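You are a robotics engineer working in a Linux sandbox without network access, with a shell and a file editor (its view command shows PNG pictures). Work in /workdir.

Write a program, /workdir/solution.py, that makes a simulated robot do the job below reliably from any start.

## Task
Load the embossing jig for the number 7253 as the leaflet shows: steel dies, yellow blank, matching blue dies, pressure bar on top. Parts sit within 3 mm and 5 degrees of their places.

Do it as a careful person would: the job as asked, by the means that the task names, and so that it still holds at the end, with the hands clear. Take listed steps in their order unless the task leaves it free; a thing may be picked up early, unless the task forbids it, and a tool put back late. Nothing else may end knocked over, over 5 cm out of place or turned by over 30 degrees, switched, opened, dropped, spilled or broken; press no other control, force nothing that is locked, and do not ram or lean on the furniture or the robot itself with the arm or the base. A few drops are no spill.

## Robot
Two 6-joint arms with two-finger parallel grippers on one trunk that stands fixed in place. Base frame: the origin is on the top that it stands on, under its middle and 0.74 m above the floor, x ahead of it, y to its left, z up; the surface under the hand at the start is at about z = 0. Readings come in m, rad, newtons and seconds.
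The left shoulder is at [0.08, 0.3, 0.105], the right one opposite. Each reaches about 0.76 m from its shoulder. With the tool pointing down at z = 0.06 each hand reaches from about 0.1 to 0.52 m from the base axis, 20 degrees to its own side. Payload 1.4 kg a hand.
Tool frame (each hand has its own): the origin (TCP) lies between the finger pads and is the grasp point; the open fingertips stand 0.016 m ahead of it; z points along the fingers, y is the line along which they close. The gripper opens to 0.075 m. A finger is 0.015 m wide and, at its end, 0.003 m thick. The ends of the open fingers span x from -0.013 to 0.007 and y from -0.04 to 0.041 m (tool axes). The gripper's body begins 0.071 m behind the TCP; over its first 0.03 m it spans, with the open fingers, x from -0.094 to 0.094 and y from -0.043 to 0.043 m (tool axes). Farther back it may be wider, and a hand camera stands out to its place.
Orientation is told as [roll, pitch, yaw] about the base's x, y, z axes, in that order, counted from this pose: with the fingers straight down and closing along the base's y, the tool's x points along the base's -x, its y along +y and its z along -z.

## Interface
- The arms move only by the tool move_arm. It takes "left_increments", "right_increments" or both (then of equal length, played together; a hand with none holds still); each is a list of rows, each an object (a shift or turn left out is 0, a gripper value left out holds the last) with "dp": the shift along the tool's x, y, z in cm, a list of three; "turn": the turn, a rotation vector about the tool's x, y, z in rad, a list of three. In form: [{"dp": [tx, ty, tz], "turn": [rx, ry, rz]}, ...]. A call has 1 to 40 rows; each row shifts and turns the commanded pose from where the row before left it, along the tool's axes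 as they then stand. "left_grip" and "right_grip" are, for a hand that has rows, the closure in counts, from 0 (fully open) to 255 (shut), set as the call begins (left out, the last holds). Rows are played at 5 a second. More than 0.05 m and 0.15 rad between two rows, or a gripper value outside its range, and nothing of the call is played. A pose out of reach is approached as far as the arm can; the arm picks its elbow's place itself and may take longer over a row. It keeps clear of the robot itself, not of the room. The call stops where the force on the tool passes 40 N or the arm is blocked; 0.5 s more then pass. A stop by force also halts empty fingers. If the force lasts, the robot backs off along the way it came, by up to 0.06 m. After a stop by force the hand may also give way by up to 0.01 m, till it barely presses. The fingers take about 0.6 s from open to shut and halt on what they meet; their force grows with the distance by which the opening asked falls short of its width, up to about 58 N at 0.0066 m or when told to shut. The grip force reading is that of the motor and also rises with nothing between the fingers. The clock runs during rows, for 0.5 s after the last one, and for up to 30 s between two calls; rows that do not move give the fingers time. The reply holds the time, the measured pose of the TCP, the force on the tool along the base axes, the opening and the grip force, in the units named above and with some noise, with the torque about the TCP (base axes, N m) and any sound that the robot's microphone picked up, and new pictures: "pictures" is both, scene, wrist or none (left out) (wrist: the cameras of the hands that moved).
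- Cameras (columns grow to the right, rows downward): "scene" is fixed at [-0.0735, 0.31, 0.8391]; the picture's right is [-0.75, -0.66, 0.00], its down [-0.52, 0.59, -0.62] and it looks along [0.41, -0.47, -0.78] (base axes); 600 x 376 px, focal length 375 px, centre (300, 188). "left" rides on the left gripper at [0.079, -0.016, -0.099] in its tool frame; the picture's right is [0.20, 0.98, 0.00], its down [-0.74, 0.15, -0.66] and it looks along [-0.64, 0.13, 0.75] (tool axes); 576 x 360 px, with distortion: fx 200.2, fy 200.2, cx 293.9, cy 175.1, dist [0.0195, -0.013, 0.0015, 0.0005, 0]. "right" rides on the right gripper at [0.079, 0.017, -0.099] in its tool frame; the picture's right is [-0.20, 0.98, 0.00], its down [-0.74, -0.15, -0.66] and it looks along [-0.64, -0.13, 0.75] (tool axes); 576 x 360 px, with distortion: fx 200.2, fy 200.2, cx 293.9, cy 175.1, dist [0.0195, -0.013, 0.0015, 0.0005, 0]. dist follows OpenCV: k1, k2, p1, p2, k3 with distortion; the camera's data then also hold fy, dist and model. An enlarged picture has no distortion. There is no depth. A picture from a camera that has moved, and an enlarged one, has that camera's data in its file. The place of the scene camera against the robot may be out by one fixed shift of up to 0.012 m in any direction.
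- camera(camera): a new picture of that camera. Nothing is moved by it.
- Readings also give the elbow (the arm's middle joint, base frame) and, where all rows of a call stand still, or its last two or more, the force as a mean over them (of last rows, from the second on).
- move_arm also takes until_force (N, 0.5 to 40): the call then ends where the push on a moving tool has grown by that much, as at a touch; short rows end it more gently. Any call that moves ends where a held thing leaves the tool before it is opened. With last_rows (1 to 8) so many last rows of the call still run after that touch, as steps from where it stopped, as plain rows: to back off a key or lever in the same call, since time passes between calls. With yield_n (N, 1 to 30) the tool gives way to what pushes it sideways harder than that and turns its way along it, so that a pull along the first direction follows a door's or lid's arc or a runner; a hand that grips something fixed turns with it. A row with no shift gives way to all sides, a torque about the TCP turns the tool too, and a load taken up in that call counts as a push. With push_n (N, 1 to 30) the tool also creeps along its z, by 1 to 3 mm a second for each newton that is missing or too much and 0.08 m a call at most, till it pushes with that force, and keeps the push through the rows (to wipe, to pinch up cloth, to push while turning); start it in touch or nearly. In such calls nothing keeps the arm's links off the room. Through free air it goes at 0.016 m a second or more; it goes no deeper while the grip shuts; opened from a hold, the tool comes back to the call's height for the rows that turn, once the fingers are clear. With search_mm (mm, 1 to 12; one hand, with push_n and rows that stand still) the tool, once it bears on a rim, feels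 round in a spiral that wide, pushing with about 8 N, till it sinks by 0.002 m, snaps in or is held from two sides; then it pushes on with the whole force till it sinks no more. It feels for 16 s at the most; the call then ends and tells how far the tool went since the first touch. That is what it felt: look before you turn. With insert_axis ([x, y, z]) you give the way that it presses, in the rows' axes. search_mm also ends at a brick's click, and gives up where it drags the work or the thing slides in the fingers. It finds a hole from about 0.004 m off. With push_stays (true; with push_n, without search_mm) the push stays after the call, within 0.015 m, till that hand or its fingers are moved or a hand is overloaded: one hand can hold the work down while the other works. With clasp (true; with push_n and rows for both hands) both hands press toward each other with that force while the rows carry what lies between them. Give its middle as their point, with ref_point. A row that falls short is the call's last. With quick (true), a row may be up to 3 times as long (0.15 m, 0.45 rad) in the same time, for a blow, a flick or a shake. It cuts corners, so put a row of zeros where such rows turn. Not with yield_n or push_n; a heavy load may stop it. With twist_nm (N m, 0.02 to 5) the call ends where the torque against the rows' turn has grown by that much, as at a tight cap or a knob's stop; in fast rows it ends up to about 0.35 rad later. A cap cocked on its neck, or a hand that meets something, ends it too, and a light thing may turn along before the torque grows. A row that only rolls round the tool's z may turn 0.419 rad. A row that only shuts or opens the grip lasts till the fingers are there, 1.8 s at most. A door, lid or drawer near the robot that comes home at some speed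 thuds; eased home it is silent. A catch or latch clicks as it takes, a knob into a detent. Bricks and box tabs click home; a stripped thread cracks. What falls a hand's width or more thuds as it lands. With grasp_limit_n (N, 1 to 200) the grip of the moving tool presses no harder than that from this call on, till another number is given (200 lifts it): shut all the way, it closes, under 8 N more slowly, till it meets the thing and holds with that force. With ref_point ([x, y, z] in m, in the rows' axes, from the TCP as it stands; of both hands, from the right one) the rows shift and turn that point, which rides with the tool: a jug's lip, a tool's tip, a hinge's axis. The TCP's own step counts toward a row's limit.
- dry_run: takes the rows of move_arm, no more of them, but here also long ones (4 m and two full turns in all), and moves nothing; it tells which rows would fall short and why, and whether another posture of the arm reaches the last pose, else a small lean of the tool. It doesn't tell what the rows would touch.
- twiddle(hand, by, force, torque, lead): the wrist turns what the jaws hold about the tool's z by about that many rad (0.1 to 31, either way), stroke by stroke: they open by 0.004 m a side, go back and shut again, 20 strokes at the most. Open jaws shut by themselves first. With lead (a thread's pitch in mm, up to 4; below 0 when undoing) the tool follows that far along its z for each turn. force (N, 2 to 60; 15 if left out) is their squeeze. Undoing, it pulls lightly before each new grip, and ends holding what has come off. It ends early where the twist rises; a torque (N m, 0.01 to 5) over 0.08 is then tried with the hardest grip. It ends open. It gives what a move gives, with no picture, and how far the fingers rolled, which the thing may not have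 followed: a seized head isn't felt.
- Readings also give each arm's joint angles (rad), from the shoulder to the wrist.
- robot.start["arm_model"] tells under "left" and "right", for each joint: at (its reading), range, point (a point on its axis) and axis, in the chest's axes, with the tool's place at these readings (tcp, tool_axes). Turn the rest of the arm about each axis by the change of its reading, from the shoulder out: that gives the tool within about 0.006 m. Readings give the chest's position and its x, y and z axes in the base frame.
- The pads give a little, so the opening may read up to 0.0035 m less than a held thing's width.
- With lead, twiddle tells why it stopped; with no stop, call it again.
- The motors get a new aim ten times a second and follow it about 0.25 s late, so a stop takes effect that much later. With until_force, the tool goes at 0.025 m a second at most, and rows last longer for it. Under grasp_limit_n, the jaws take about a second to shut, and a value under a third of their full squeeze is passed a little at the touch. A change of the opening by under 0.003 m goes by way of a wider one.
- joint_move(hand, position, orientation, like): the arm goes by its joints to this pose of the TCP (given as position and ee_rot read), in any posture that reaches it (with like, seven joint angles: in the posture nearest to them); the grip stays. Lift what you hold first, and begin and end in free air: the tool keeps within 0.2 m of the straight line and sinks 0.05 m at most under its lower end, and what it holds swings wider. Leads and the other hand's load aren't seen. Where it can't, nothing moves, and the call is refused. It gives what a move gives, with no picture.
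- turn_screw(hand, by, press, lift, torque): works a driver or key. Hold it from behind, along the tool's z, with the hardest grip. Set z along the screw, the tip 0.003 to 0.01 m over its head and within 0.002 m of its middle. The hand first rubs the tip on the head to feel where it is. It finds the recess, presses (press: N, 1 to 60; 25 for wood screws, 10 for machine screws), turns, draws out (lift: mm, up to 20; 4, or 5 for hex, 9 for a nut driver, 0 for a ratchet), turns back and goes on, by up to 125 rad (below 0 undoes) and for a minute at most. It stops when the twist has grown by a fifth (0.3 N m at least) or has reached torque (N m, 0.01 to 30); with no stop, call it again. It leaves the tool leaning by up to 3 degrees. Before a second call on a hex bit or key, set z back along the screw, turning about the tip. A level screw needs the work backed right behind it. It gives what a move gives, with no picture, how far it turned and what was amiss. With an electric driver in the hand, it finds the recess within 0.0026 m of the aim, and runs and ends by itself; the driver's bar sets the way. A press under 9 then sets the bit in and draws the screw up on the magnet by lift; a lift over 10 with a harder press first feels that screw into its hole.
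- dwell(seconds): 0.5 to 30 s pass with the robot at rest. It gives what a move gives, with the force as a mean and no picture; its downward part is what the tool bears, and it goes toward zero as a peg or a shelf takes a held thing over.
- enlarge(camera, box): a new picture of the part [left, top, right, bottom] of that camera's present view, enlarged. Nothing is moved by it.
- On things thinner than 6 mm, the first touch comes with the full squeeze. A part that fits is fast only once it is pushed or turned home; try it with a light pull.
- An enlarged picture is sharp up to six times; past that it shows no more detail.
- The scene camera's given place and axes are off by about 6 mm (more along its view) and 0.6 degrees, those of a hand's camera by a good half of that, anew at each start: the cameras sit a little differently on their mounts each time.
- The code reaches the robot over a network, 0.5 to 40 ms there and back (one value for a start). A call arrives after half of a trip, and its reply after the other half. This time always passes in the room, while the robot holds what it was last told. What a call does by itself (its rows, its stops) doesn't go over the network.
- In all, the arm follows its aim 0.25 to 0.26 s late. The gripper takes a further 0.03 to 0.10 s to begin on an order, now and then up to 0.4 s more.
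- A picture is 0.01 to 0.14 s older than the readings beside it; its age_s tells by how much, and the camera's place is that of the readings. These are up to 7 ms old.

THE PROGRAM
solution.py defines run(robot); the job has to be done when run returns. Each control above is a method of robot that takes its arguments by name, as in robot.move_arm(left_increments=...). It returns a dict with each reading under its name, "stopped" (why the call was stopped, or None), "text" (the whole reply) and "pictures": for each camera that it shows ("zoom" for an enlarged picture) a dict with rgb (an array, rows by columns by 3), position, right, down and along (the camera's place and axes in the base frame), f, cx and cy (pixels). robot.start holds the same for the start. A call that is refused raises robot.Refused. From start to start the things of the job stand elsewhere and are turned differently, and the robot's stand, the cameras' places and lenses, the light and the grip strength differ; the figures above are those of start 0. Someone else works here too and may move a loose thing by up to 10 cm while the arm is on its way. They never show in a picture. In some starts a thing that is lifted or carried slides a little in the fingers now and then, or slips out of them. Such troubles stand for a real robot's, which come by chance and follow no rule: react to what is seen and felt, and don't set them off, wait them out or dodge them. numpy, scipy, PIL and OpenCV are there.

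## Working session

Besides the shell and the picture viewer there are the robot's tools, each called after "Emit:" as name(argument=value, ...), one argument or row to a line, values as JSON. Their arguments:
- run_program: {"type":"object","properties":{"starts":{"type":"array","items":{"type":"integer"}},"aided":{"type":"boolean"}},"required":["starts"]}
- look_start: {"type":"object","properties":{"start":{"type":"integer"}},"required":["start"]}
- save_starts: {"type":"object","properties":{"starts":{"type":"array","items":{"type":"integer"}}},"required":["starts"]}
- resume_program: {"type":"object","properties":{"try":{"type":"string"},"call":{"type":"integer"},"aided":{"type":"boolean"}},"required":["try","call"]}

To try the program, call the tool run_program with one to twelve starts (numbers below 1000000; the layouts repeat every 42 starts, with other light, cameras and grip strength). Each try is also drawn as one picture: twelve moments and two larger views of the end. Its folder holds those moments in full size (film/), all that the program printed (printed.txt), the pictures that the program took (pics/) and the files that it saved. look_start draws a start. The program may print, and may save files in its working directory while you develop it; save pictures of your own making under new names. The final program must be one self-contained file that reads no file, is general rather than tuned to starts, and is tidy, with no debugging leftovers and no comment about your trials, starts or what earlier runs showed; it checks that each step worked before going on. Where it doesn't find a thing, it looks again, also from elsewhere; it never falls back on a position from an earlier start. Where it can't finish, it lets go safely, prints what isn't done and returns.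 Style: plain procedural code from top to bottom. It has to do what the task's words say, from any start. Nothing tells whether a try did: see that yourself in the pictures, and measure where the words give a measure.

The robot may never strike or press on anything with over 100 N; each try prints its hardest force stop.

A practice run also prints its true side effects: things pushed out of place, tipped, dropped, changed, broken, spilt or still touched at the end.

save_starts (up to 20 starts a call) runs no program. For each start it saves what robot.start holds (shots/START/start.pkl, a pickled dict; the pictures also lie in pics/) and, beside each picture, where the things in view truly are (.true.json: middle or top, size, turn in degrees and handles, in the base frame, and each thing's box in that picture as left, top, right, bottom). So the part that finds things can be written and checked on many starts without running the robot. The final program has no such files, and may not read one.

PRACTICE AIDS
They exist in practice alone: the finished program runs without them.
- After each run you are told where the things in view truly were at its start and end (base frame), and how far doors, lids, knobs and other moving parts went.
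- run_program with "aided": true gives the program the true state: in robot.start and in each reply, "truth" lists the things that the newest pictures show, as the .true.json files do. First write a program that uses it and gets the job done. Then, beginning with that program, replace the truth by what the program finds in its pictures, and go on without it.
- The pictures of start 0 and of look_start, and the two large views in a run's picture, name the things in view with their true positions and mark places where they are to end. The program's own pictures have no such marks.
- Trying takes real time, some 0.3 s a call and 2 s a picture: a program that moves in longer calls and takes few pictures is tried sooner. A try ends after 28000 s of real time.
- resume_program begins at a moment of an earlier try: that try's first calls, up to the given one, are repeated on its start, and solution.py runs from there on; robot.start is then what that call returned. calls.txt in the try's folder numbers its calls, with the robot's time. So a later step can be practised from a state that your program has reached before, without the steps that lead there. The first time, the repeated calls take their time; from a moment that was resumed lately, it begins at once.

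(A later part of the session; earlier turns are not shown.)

Emit:
run_program(
  starts=[32,33,34,35,36,37,38,39,40,41],
)

```text
start 32: the program ran to its end; ended at 784 s after 654 calls; force stops 0; side effects: none; picture: runs/053_start32/film.png
truly, at the start (base frame, m): embossing jig middle [0.345, -0.03, 0.036], turned -90.0 degrees; plate blank middle [0.473, 0.055, 0.019], turned -105.0 degrees; pressure bar middle [0.435, -0.313, 0.007], turned -93.0 degrees; steel die middle [0.441, 0.355, 0.008], turned 62.0 degrees; steel die middle [0.245, 0.301, 0.008], turned -179.0 degrees; steel die middle [0.406, 0.254, 0.008], turned -49.0 degrees; steel die middle [0.167, 0.034, 0.008], turned -97.0 degrees; nylon die middle [0.503, -0.3, 0.007], turned -26.0 degrees; nylon die middle [0.314, -0.373, 0.007], turned 69.0 degrees; nylon die middle [0.225, -0.053, 0.007], turned -156.0 degrees; nylon die middle [0.258, -0.244, 0.007], turned -86.0 degrees; wooden batten middle [0.473, 0.055, 0.009], turned -105.0 degrees; reflective tape roll middle [0.61, 0.43, 0.013], turned -180.0 degrees; reflective tape roll middle [0.62, -0.46, 0.013], turned 180.0 degrees; reflective tape roll middle [0.71, 0.38, 0.013], turned 180.0 degrees; reflective tape roll middle [0.72, -0.41, 0.013], turned 180.0 degrees
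truly, at the end (base frame, m): embossing jig middle [0.345, -0.03, 0.036], turned -90.0 degrees; plate blank middle [0.345, -0.031, 0.037], turned -90.0 degrees; pressure bar middle [0.345, -0.03, 0.059], turned -90.0 degrees; steel die middle [0.345, 0.045, 0.029], turned -90.0 degrees; steel die middle [0.345, -0.005, 0.029], turned -90.0 degrees; steel die middle [0.345, -0.055, 0.029], turned -90.0 degrees; nylon die middle [0.345, 0.045, 0.045], turned -90.0 degrees; nylon die middle [0.345, -0.005, 0.045], turned -90.0 degrees; nylon die middle [0.345, -0.055, 0.045], turned -90.0 degrees; nylon die middle [0.345, -0.105, 0.045], turned -90.0 degrees; printing screen middle [0.405, 0.69, 0.01], turned -87.0 degrees
The right arm was stopped: stopped in row 16 (right hand): the held thing left the tool; the commanded pose is now the measured one.
The bar has slipped out of the fingers.
The jig is loaded.

start 33: the program ran to its end; ended at 771 s after 652 calls; force stops 0; side effects: none; picture: runs/053_start33/film.png
truly, at the start (base frame, m): embossing jig middle [0.345, -0.03, 0.036], turned -90.0 degrees; plate blank middle [0.482, 0.119, 0.019], turned -91.0 degrees; pressure bar middle [0.45, -0.153, 0.007], turned -101.0 degrees; steel die middle [0.099, 0.124, 0.008], turned 153.0 degrees; steel die middle [0.259, 0.352, 0.008], turned 70.0 degrees; steel die middle [0.459, 0.368, 0.008], turned 136.0 degrees; steel die middle [0.403, 0.24, 0.008], turned -59.0 degrees; nylon die middle [0.217, -0.39, 0.007], turned -172.0 degrees; nylon die middle [0.276, -0.283, 0.007], turned -51.0 degrees; nylon die middle [0.212, -0.089, 0.007], turned -15.0 degrees; nylon die middle [0.427, -0.427, 0.007], turned -106.0 degrees; wooden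 batten middle [0.482, 0.119, 0.009], turned -91.0 degrees; reflective tape roll middle [0.61, 0.43, 0.013], turned -180.0 degrees; reflective tape roll middle [0.62, -0.46, 0.013], turned 180.0 degrees; embossing leaflet middle [0.638, 0.054, 0.133], turned -94.0 degrees; reflective tape roll middle [0.71, 0.38, 0.013], turned 180.0 degrees
truly, at the end (base frame, m): embossing jig middle [0.345, -0.03, 0.036], turned -90.0 degrees; plate blank middle [0.346, -0.031, 0.037], turned -90.0 degrees; pressure bar middle [0.345, -0.03, 0.059], turned -90.0 degrees; steel die middle [0.345, 0.045, 0.029], turned -90.0 degrees; steel die middle [0.345, -0.005, 0.029], turned -90.0 degrees; steel die middle [0.345, -0.055, 0.029], turned -90.0 degrees; steel die middle [0.345, -0.105, 0.029], turned -90.0 degrees; nylon die middle [0.345, 0.045, 0.045], turned -90.0 degrees; nylon die middle [0.345, -0.005, 0.045], turned -90.0 degrees; nylon die middle [0.345, -0.055, 0.045], turned -91.0 degrees; nylon die middle [0.345, -0.105, 0.045], turned -90.0 degrees; printing screen middle [0.405, 0.69, 0.01], turned -87.0 degrees
The blue 2 does not lie where it was seen.
The blue 2 does not lie where it was seen.
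The jig is loaded.

start 34: the program ran to its end; ended at 770 s after 633 calls; force stops 0; side effects: none; picture: runs/053_start34/film.png
truly, at the start (base frame, m): embossing jig middle [0.255, 0.01, 0.036], turned -162.0 degrees; plate blank middle [0.495, 0.228, 0.019], turned -94.0 degrees; pressure bar middle [0.511, -0.03, 0.007], turned -94.0 degrees; steel die middle [0.405, 0.28, 0.008], turned -15.0 degrees; steel die middle [0.357, 0.167, 0.008], turned 116.0 degrees; steel die middle [0.24, 0.357, 0.008], turned 62.0 degrees; steel die middle [0.18, 0.241, 0.008], turned 46.0 degrees; nylon die middle [0.262, -0.202, 0.007], turned 177.0 degrees; nylon die middle [0.342, -0.144, 0.007], turned 140.0 degrees; nylon die middle [0.517, -0.212, 0.007], turned -171.0 degrees; nylon die middle [0.355, -0.276, 0.007], turned 63.0 degrees; wooden batten middle [0.495, 0.228, 0.009], turned -94.0 degrees; reflective tape roll middle [0.62, -0.36, 0.013], turned 180.0 degrees; embossing leaflet middle [0.652, 0.072, 0.133], turned -93.0 degrees; reflective tape roll middle [0.72, -0.31, 0.013], turned 180.0 degrees; reflective tape roll middle [0.71, -0.43, 0.013], turned 180.0 degrees
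truly, at the end (base frame, m): embossing jig middle [0.255, 0.01, 0.036], turned -162.0 degrees; plate blank middle [0.255, 0.009, 0.037], turned 18.0 degrees; pressure bar middle [0.255, 0.01, 0.059], turned -162.0 degrees; steel die middle [0.326, 0.033, 0.029], turned -161.0 degrees; steel die middle [0.279, 0.018, 0.029], turned -162.0 degrees; steel die middle [0.231, 0.002, 0.029], turned -161.0 degrees; steel die middle [0.184, -0.014, 0.029], turned -162.0 degrees; nylon die middle [0.326, 0.034, 0.045], turned -162.0 degrees; nylon die middle [0.279, 0.018, 0.045], turned -162.0 degrees; nylon die middle [0.231, 0.002, 0.045], turned -162.0 degrees; nylon die middle [0.184, -0.013, 0.045], turned -162.0 degrees
The right arm was stopped: stopped in row 11 (right hand): the held thing left the tool; the commanded pose is now the measured one.
The bar has slipped out of the fingers.
The jig is loaded.

start 35: the program ran to its end; ended at 772 s after 663 calls; force stops 0; side effects: none; picture: runs/053_start35/film.png
truly, at the start (base frame, m): embossing jig middle [0.345, -0.03, 0.036], turned -90.0 degrees; plate blank middle [0.438, 0.182, 0.019], turned -93.0 degrees; pressure bar middle [0.441, -0.159, 0.007], turned -87.0 degrees; steel die middle [0.342, 0.211, 0.008], turned -131.0 degrees; steel die middle [0.347, 0.351, 0.008], turned 114.0 degrees; steel die middle [0.226, 0.02, 0.008], turned -32.0 degrees; steel die middle [0.145, 0.177, 0.008], turned 138.0 degrees; nylon die middle [0.555, -0.268, 0.007], turned -166.0 degrees; nylon die middle [0.346, -0.259, 0.007], turned -95.0 degrees; nylon die middle [0.193, -0.117, 0.007], turned -13.0 degrees; nylon die middle [0.347, -0.381, 0.007], turned 83.0 degrees; reflective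 tape roll middle [0.61, 0.43, 0.013], turned -180.0 degrees; reflective tape roll middle [0.62, -0.46, 0.013], turned 180.0 degrees; embossing leaflet middle [0.625, 0.068, 0.133], turned -89.0 degrees; reflective tape roll middle [0.71, 0.38, 0.013], turned 180.0 degrees; reflective tape roll middle [0.62, 0.55, 0.013], turned -180.0 degrees
truly, at the end (base frame, m): embossing jig middle [0.345, -0.03, 0.036], turned -90.0 degrees; plate blank middle [0.344, -0.031, 0.037], turned -90.0 degrees; pressure bar middle [0.345, -0.03, 0.059], turned -90.0 degrees; steel die middle [0.345, 0.045, 0.029], turned -90.0 degrees; steel die middle [0.345, -0.005, 0.029], turned -90.0 degrees; steel die middle [0.345, -0.055, 0.029], turned -90.0 degrees; steel die middle [0.345, -0.105, 0.029], turned -90.0 degrees; nylon die middle [0.345, 0.045, 0.045], turned -90.0 degrees; nylon die middle [0.345, -0.005, 0.045], turned -90.0 degrees; nylon die middle [0.345, -0.055, 0.045], turned -90.0 degrees; nylon die middle [0.345, -0.105, 0.045], turned -90.0 degrees; printing screen middle [0.405, 0.69, 0.01], turned -87.0 degrees
The steel 7 does not lie where it was seen.
The jig is loaded.

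start 36: the program ran to its end; ended at 732 s after 625 calls; force stops 0; side effects: none; picture: runs/053_start36/film.png
truly, at the start (base frame, m): embossing jig middle [0.345, -0.03, 0.036], turned -90.0 degrees; plate blank middle [0.524, 0.105, 0.019], turned -88.0 degrees; pressure bar middle [0.476, -0.195, 0.007], turned 113.0 degrees; steel die middle [0.461, 0.313, 0.008], turned -38.0 degrees; steel die middle [0.33, 0.355, 0.008], turned -146.0 degrees; steel die middle [0.146, 0.13, 0.008], turned 93.0 degrees; steel die middle [0.408, 0.211, 0.008], turned 24.0 degrees; nylon die middle [0.216, -0.038, 0.007], turned -173.0 degrees; nylon die middle [0.176, -0.178, 0.007], turned -133.0 degrees; nylon die middle [0.249, -0.259, 0.007], turned 71.0 degrees; nylon die middle [0.228, -0.408, 0.007], turned 118.0 degrees; wooden batten middle [0.524, 0.105, 0.009], turned -88.0 degrees; reflective tape roll middle [0.61, 0.43, 0.013], turned -180.0 degrees; reflective tape roll middle [0.62, -0.46, 0.013], turned 180.0 degrees; reflective tape roll middle [0.71, 0.38, 0.013], turned 180.0 degrees; reflective tape roll middle [0.62, 0.55, 0.013], turned -180.0 degrees
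truly, at the end (base frame, m): embossing jig middle [0.345, -0.03, 0.036], turned -90.0 degrees; plate blank middle [0.345, -0.031, 0.037], turned -91.0 degrees; pressure bar middle [0.345, -0.03, 0.059], turned -90.0 degrees; steel die middle [0.345, 0.045, 0.029], turned -90.0 degrees; steel die middle [0.345, -0.005, 0.029], turned -90.0 degrees; steel die middle [0.345, -0.055, 0.029], turned -90.0 degrees; steel die middle [0.345, -0.105, 0.029], turned -90.0 degrees; nylon die middle [0.345, 0.045, 0.045], turned -90.0 degrees; nylon die middle [0.345, -0.005, 0.045], turned -90.0 degrees; nylon die middle [0.345, -0.055, 0.045], turned -90.0 degrees; nylon die middle [0.345, -0.105, 0.045], turned -90.0 degrees; printing screen middle [0.405, 0.69, 0.01], turned -87.0 degrees
The jig is loaded.

start 37: the program ran to its end; ended at 804 s after 678 calls; force stops 0; side effects: none; picture: runs/053_start37/film.png
truly, at the start (base frame, m): embossing jig middle [0.345, -0.23, 0.036], turned -90.0 degrees; plate blank middle [0.47, -0.083, 0.019], turned -90.0 degrees; pressure bar middle [0.327, -0.531, 0.007], turned -111.0 degrees; steel die middle [0.151, -0.032, 0.008], turned -12.0 degrees; steel die middle [0.303, 0.167, 0.008], turned 64.0 degrees; steel die middle [0.124, -0.188, 0.008], turned -140.0 degrees; steel die middle [0.268, -0.011, 0.008], turned 122.0 degrees; nylon die middle [0.195, -0.405, 0.007], turned -168.0 degrees; nylon die middle [0.081, -0.493, 0.007], turned 110.0 degrees; nylon die middle [0.225, -0.242, 0.007], turned 52.0 degrees; nylon die middle [0.496, -0.588, 0.007], turned 145.0 degrees; printing screen middle [0.405, 0.49, 0.01], turned -87.0 degrees; reflective tape roll middle [0.61, 0.23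, 0.013], turned -180.0 degrees; reflective tape roll middle [0.62, 0.35, 0.013], turned -180.0 degrees; reflective tape roll middle [0.72, 0.3, 0.013], turned -180.0 degrees; reflective tape roll middle [0.7, 0.42, 0.013], turned -180.0 degrees
truly, at the end (base frame, m): embossing jig middle [0.345, -0.23, 0.036], turned -90.0 degrees; plate blank middle [0.346, -0.229, 0.037], turned -90.0 degrees; pressure bar middle [0.345, -0.23, 0.059], turned 90.0 degrees; steel die middle [0.345, -0.155, 0.029], turned -90.0 degrees; steel die middle [0.345, -0.205, 0.029], turned -90.0 degrees; steel die middle [0.345, -0.255, 0.029], turned -90.0 degrees; steel die middle [0.345, -0.305, 0.029], turned -90.0 degrees; nylon die middle [0.345, -0.155, 0.045], turned -90.0 degrees; nylon die middle [0.345, -0.205, 0.045], turned -90.0 degrees; nylon die middle [0.345, -0.255, 0.045], turned -90.0 degrees; nylon die middle [0.345, -0.305, 0.045], turned -90.0 degrees; printing screen middle [0.405, 0.49, 0.01], turned -87.0 degrees
The jig is loaded.

start 38: the program ran to its end; ended at 762 s after 663 calls; force stops 0; side effects: none; picture: runs/053_start38/film.png
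truly, at the start (base frame, m): embossing jig middle [0.215, -0.351, 0.036], turned 74.0 degrees; plate blank middle [0.497, -0.156, 0.019], turned -79.0 degrees; pressure bar middle [0.506, -0.443, 0.007], turned -99.0 degrees; steel die middle [0.41, -0.354, 0.008], turned -48.0 degrees; steel die middle [0.175, 0.041, 0.008], turned 133.0 degrees; steel die middle [0.368, -0.115, 0.008], turned -117.0 degrees; steel die middle [0.173, -0.072, 0.008], turned -20.0 degrees; nylon die middle [0.426, -0.547, 0.007], turned 38.0 degrees; nylon die middle [0.45, -0.73, 0.007], turned -107.0 degrees; nylon die middle [0.359, -0.227, 0.007], turned 106.0 degrees; nylon die middle [0.253, -0.665, 0.007], turned 169.0 degrees; printing screen middle [0.405, 0.39, 0.01], turned -87.0 degrees; wooden batten middle [0.497, -0.156, 0.009], turned -79.0 degrees; reflective tape roll middle [0.62, 0.25, 0.013], turned -180.0 degrees; embossing leaflet middle [0.671, -0.322, 0.133], turned -91.0 degrees; reflective tape roll middle [0.61, 0.13, 0.013], turned -180.0 degrees
truly, at the end (base frame, m): embossing jig middle [0.215, -0.351, 0.036], turned 75.0 degrees; plate blank middle [0.216, -0.35, 0.037], turned -106.0 degrees; pressure bar middle [0.215, -0.351, 0.059], turned -105.0 degrees; steel die middle [0.195, -0.424, 0.029], turned 74.0 degrees; steel die middle [0.208, -0.375, 0.029], turned 74.0 degrees; steel die middle [0.221, -0.327, 0.029], turned 74.0 degrees; steel die middle [0.235, -0.279, 0.029], turned 74.0 degrees; nylon die middle [0.195, -0.423, 0.045], turned 74.0 degrees; nylon die middle [0.209, -0.375, 0.045], turned 74.0 degrees; nylon die middle [0.222, -0.327, 0.045], turned 75.0 degrees; nylon die middle [0.235, -0.279, 0.045], turned 75.0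 degrees; printing screen middle [0.405, 0.39, 0.01], turned -87.0 degrees
The steel 3 has slipped out of the fingers.
The jig is loaded.

start 39: the program ran to its end; ended at 730 s after 624 calls; force stops 0; side effects: none; picture: runs/053_start39/film.png
truly, at the start (base frame, m): embossing jig middle [0.283, -0.212, 0.036], turned -143.0 degrees; plate blank middle [0.472, -0.063, 0.019], turned -89.0 degrees; pressure bar middle [0.486, -0.329, 0.007], turned -85.0 degrees; steel die middle [0.202, -0.038, 0.008], turned -112.0 degrees; steel die middle [0.257, 0.091, 0.008], turned -175.0 degrees; steel die middle [0.386, -0.005, 0.008], turned 34.0 degrees; steel die middle [0.376, 0.122, 0.008], turned 91.0 degrees; nylon die middle [0.139, -0.431, 0.007], turned 131.0 degrees; nylon die middle [0.557, -0.502, 0.007], turned 34.0 degrees; nylon die middle [0.459, -0.552, 0.007], turned -5.0 degrees; nylon die middle [0.199, -0.615, 0.007], turned 7.0 degrees; printing screen middle [0.405, 0.49, 0.01], turned -87.0 degrees; reflective tape roll middle [0.61, 0.23, 0.013], turned -180.0 degrees; reflective tape roll middle [0.62, 0.35, 0.013], turned -180.0 degrees; reflective tape roll middle [0.72, 0.3, 0.013], turned -180.0 degrees; reflective tape roll middle [0.7, 0.42, 0.013], turned -180.0 degrees
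truly, at the end (base frame, m): embossing jig middle [0.283, -0.212, 0.036], turned -143.0 degrees; plate blank middle [0.284, -0.212, 0.037], turned 37.0 degrees; pressure bar middle [0.283, -0.212, 0.059], turned 37.0 degrees; steel die middle [0.343, -0.167, 0.029], turned -143.0 degrees; steel die middle [0.303, -0.197, 0.029], turned -143.0 degrees; steel die middle [0.263, -0.227, 0.029], turned -143.0 degrees; steel die middle [0.223, -0.257, 0.029], turned -143.0 degrees; nylon die middle [0.343, -0.167, 0.045], turned -143.0 degrees; nylon die middle [0.303, -0.197, 0.045], turned -143.0 degrees; nylon die middle [0.263, -0.227, 0.045], turned -143.0 degrees; nylon die middle [0.223, -0.257, 0.045], turned -143.0 degrees; printing screen middle [0.405, 0.49, 0.01], turned -87.0 degrees
The jig is loaded.

start 40: the program ran to its end; ended at 843 s after 719 calls; force stops 0; side effects: none; picture: runs/053_start40/film.png
truly, at the start (base frame, m): embossing jig middle [0.347, -0.002, 0.036], turned 78.0 degrees; plate blank middle [0.49, 0.153, 0.019], turned -89.0 degrees; pressure bar middle [0.478, -0.173, 0.007], turned -94.0 degrees; steel die middle [0.184, 0.009, 0.008], turned 1.0 degrees; steel die middle [0.219, 0.254, 0.008], turned -145.0 degrees; steel die middle [0.373, 0.193, 0.008], turned -84.0 degrees; steel die middle [0.399, 0.291, 0.008], turned -94.0 degrees; nylon die middle [0.211, -0.214, 0.007], turned -172.0 degrees; nylon die middle [0.339, -0.393, 0.007], turned -45.0 degrees; nylon die middle [0.284, -0.304, 0.007], turned 90.0 degrees; nylon die middle [0.17, -0.085, 0.007], turned 30.0 degrees; wooden batten middle [0.49, 0.153, 0.009], turned -89.0 degrees; reflective tape roll middle [0.61, 0.43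, 0.013], turned -180.0 degrees; reflective tape roll middle [0.62, -0.46, 0.013], turned 180.0 degrees; reflective tape roll middle [0.71, 0.38, 0.013], turned 180.0 degrees; reflective tape roll middle [0.62, 0.55, 0.013], turned -180.0 degrees
truly, at the end (base frame, m): embossing jig middle [0.347, -0.002, 0.036], turned 78.0 degrees; plate blank middle [0.346, -0.003, 0.037], turned -102.0 degrees; pressure bar middle [0.347, -0.002, 0.059], turned -102.0 degrees; steel die middle [0.331, -0.076, 0.029], turned 78.0 degrees; steel die middle [0.342, -0.026, 0.029], turned 77.0 degrees; steel die middle [0.352, 0.023, 0.029], turned 78.0 degrees; steel die middle [0.363, 0.071, 0.029], turned 78.0 degrees; nylon die middle [0.331, -0.076, 0.045], turned 78.0 degrees; nylon die middle [0.342, -0.026, 0.045], turned 78.0 degrees; nylon die middle [0.353, 0.023, 0.045], turned 78.0 degrees; nylon die middle [0.363, 0.071, 0.045], turned 78.0 degrees; printing screen middle [0.405, 0.69, 0.01], turned -87.0 degrees
The blue 3 does not lie where it was seen.
The jig is loaded.

start 41: the program ran to its end; ended at 868 s after 722 calls; force stops 0; side effects: none; picture: runs/053_start41/film.png
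truly, at the start (base frame, m): embossing jig middle [0.345, -0.13, 0.036], turned -90.0 degrees; plate blank middle [0.48, 0.033, 0.019], turned -96.0 degrees; pressure bar middle [0.537, -0.439, 0.007], turned 92.0 degrees; steel die middle [0.528, -0.113, 0.008], turned 68.0 degrees; steel die middle [0.196, 0.145, 0.008], turned -65.0 degrees; steel die middle [0.353, 0.081, 0.008], turned -138.0 degrees; steel die middle [0.465, 0.216, 0.008], turned 162.0 degrees; nylon die middle [0.234, -0.314, 0.007], turned 72.0 degrees; nylon die middle [0.229, -0.448, 0.007], turned 37.0 degrees; nylon die middle [0.236, -0.036, 0.007], turned 59.0 degrees; nylon die middle [0.119, -0.159, 0.007], turned -22.0 degrees; reflective tape roll middle [0.61, 0.33, 0.013], turned -180.0 degrees; reflective tape roll middle [0.62, 0.45, 0.013], turned -180.0 degrees; wooden batten middle [0.48, 0.033, 0.009], turned -96.0 degrees; printing screen middle [0.405, 0.59, 0.01], turned -87.0 degrees; embossing leaflet middle [0.679, -0.13, 0.133], turned -90.0 degrees
truly, at the end (base frame, m): embossing jig middle [0.345, -0.13, 0.036], turned -90.0 degrees; plate blank middle [0.345, -0.13, 0.037], turned -90.0 degrees; pressure bar middle [0.345, -0.13, 0.059], turned -90.0 degrees; steel die middle [0.345, -0.055, 0.029], turned -90.0 degrees; steel die middle [0.345, -0.105, 0.029], turned -90.0 degrees; steel die middle [0.345, -0.155, 0.029], turned -90.0 degrees; steel die middle [0.345, -0.205, 0.029], turned -90.0 degrees; nylon die middle [0.345, -0.055, 0.045], turned -90.0 degrees; nylon die middle [0.345, -0.105, 0.045], turned -90.0 degrees; nylon die middle [0.345, -0.155, 0.045], turned -90.0 degrees; nylon die middle [0.345, -0.205, 0.045], turned -90.0 degrees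; printing screen middle [0.405, 0.59, 0.01], turned -87.0 degrees
The steel 2 does not lie where it was seen.
The right arm has not got to its goal.
The jig is loaded.
```

```bash
cd /workdir; cmp dev/sol.py solution.py && echo same; ls runs/053_start32 runs/053_start32/film; ls runs/053_start32/pics | wc -l; ls runs/053_start32/pics | tail -8; cat runs/053_start32/printed.txt; head -5 runs/053_start32/calls.txt
```

```text
same
runs/053_start32:
calls.txt
film
film.png
pics
printed.txt
solution.py

runs/053_start32/film:
00_0s.png
01_32s.png
02_77s.png
03_101s.png
04_150s.png
05_187s.png
06_262s.png
07_324s.png
08_444s.png
09_556s.png
10_732s.png
11_784s.png
480
695_zoom.json
695_zoom.png
696_zoom.json
696_zoom.png
701_zoom.json
701_zoom.png
702_zoom.json
702_zoom.png
The right arm was stopped: stopped in row 16 (right hand): the held thing left the tool; the commanded pose is now the measured one.
The bar has slipped out of the fingers.
The jig is loaded.
1 3.3 s move_arm
2 9.5 s move_arm
3 9.5 s enlarge
4 13.0 s move_arm
5 16.4 s move_arm
```

View /workdir/runs/053_start32/film.png

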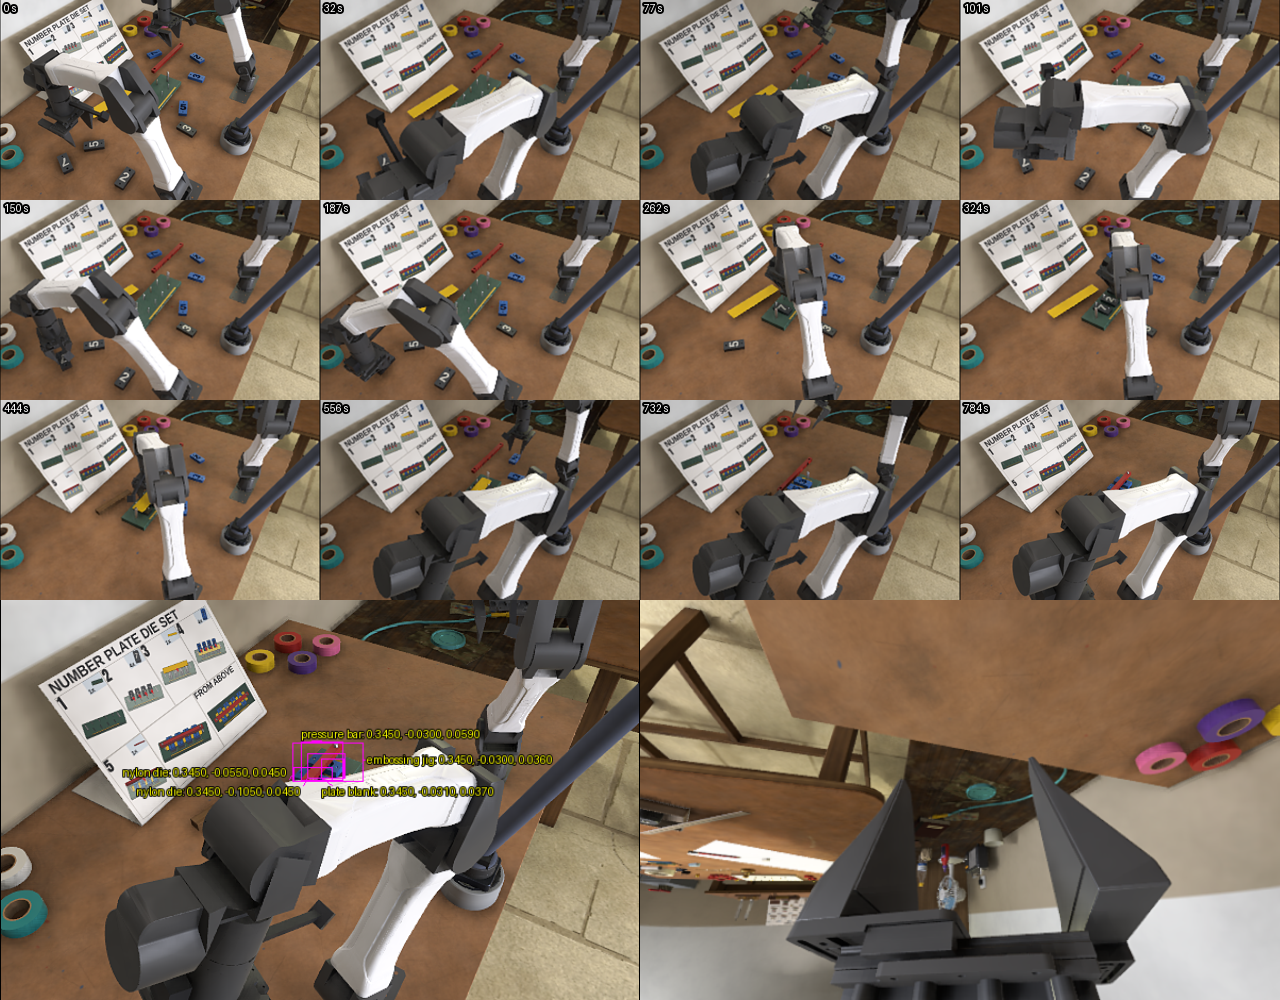

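```bash
cd /workdir; cat runs/053_start32/pics/701_zoom.json; echo; ls runs/053_start32/pics | grep png | tr '\n' ' '; echo; tail -30 runs/053_start32/calls.txt
```

```text
{"position": [0.3223, -0.122, 0.2046], "right": [-0.9698, 0.2426, 0.0267], "down": [0.1593, 0.5463, 0.8224], "along": [0.185, 0.8017, -0.5684], "f": 333.9, "cx": 473.6, "cy": 310.3, "age_s": 0.027}
000_left.png 000_right.png 000_scene.png 004_zoom.png 010_zoom.png 012_zoom.png 015_zoom.png 017_zoom.png 018_zoom.png 021_zoom.png 022_zoom.png 024_zoom.png 025_zoom.png 029_zoom.png 030_zoom.png 033_zoom.png 034_zoom.png 038_zoom.png 039_zoom.png 042_zoom.png 043_zoom.png 047_zoom.png 048_zoom.png 051_zoom.png 052_zoom.png 057_zoom.png 058_zoom.png 059_zoom.png 060_zoom.png 061_zoom.png 062_zoom.png 063_zoom.png 065_zoom.png 066_zoom.png 067_zoom.png 068_zoom.png 069_zoom.png 070_zoom.png 073_zoom.png 074_zoom.png 076_zoom.png 077_zoom.png 078_zoom.png 079_zoom.png 084_zoom.png 085_zoom.png 086_zoom.png 087_zoom.png 088_zoom.png 090_zoom.png 092_zoom.png 095_zoom.png 100_zoom.png 107_zoom.png 113_zoom.png 116_zoom.png 120_zoom.png 135_zoom.png 143_zoom.png 148_zoom.png 152_zoom.png 156_zoom.png 157_zoom.png 161_zoom.png 162_zoom.png 167_zoom.png 168_zoom.png 174_zoom.png 175_zoom.png 180_zoom.png 181_zoom.png 186_zoom.png 187_zoom.png 191_zoom.png 192_zoom.png 195_zoom.png 202_zoom.png 207_zoom.png 210_zoom.png 213_zoom.png 214_zoom.png 220_zoom.png 221_zoom.png 225_zoom.png 226_zoom.png 232_zoom.png 233_zoom.png 239_zoom.png 240_zoom.png 244_zoom.png 245_zoom.png 250_zoom.png 251_zoom.png 254_zoom.png 260_zoom.png 266_zoom.png 269_zoom.png 271_zoom.png 272_zoom.png 280_zoom.png 281_zoom.png 287_zoom.png 288_zoom.png 301_zoom.png 302_zoom.png 306_zoom.png 307_zoom.png 314_zoom.png 320_zoom.png 325_zoom.png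 328_zoom.png 330_zoom.png 331_zoom.png 340_zoom.png 341_zoom.png 347_zoom.png 348_zoom.png 352_zoom.png 353_zoom.png 357_zoom.png 358_zoom.png 366_zoom.png 368_zoom.png 373_zoom.png 379_zoom.png 382_zoom.png 384_zoom.png 385_zoom.png 390_zoom.png 391_zoom.png 397_zoom.png 398_zoom.png 401_zoom.png 402_zoom.png 407_zoom.png 408_zoom.png 410_zoom.png 411_zoom.png 415_zoom.png 416_zoom.png 422_zoom.png 429_zoom.png 433_zoom.png 435_zoom.png 438_zoom.png 441_zoom.png 442_zoom.png 445_zoom.png 446_zoom.png 451_zoom.png 452_zoom.png 454_zoom.png 455_zoom.png 459_zoom.png 460_zoom.png 463_zoom.png 469_zoom.png 474_zoom.png 477_zoom.png 481_zoom.png 494_zoom.png 501_zoom.png 506_zoom.png 509_zoom.png 511_zoom.png 512_zoom.png 517_zoom.png 518_zoom.png 523_zoom.png 524_zoom.png 527_zoom.png 528_zoom.png 533_zoom.png 534_zoom.png 540_zoom.png 545_zoom.png 550_zoom.png 554_zoom.png 556_zoom.png 557_zoom.png 562_zoom.png 563_zoom.png 566_zoom.png 567_zoom.png 569_zoom.png 570_zoom.png 574_zoom.png 575_zoom.png 581_zoom.png 587_zoom.png 592_zoom.png 594_zoom.png 597_zoom.png 599_zoom.png 600_zoom.png 604_zoom.png 605_zoom.png 610_zoom.png 611_zoom.png 613_zoom.png 614_zoom.png 618_zoom.png 619_zoom.png 623_zoom.png 625_zoom.png 629_zoom.png 634_zoom.png 636_zoom.png 639_zoom.png 640_zoom.png 641_zoom.png 645_zoom.png 650_zoom.png 651_zoom.png 652_zoom.png 656_zoom.png 658_zoom.png 662_zoom.png 667_zoom.png 670_zoom.png 671_zoom.png 672_zoom.png 675_zoom.png 676_zoom.png 677_zoom.png 678_zoom.png 680_zoom.png 681_zoom.png 682_zoom.png 683_zoom.png 687_zoom.png 688_zoom.png 689_zoom.png 690_zoom.png 693_zoom.png 694_zoom.png 695_zoom.png 696_zoom.png 701_zoom.png 702_zoom.png 
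625 758.1 s move_arm
626 758.1 s enlarge
627 758.2 s enlarge
628 758.5 s enlarge
629 758.5 s enlarge
630 759.5 s move_arm
631 759.5 s enlarge
632 759.5 s enlarge
633 759.8 s enlarge
634 759.8 s enlarge
635 760.8 s move_arm
636 761.7 s move_arm
637 763.6 s move_arm
638 763.6 s enlarge
639 763.6 s enlarge
640 763.9 s enlarge
641 763.9 s enlarge
642 765.5 s move_arm
643 767.0 s move_arm
644 767.0 s enlarge
645 767.1 s enlarge
646 767.3 s enlarge
647 767.3 s enlarge
648 768.3 s move_arm
649 770.0 s move_arm
650 772.1 s move_arm
651 772.1 s enlarge
652 772.2 s enlarge
653 776.3 s move_arm
654 783.7 s move_arm
```

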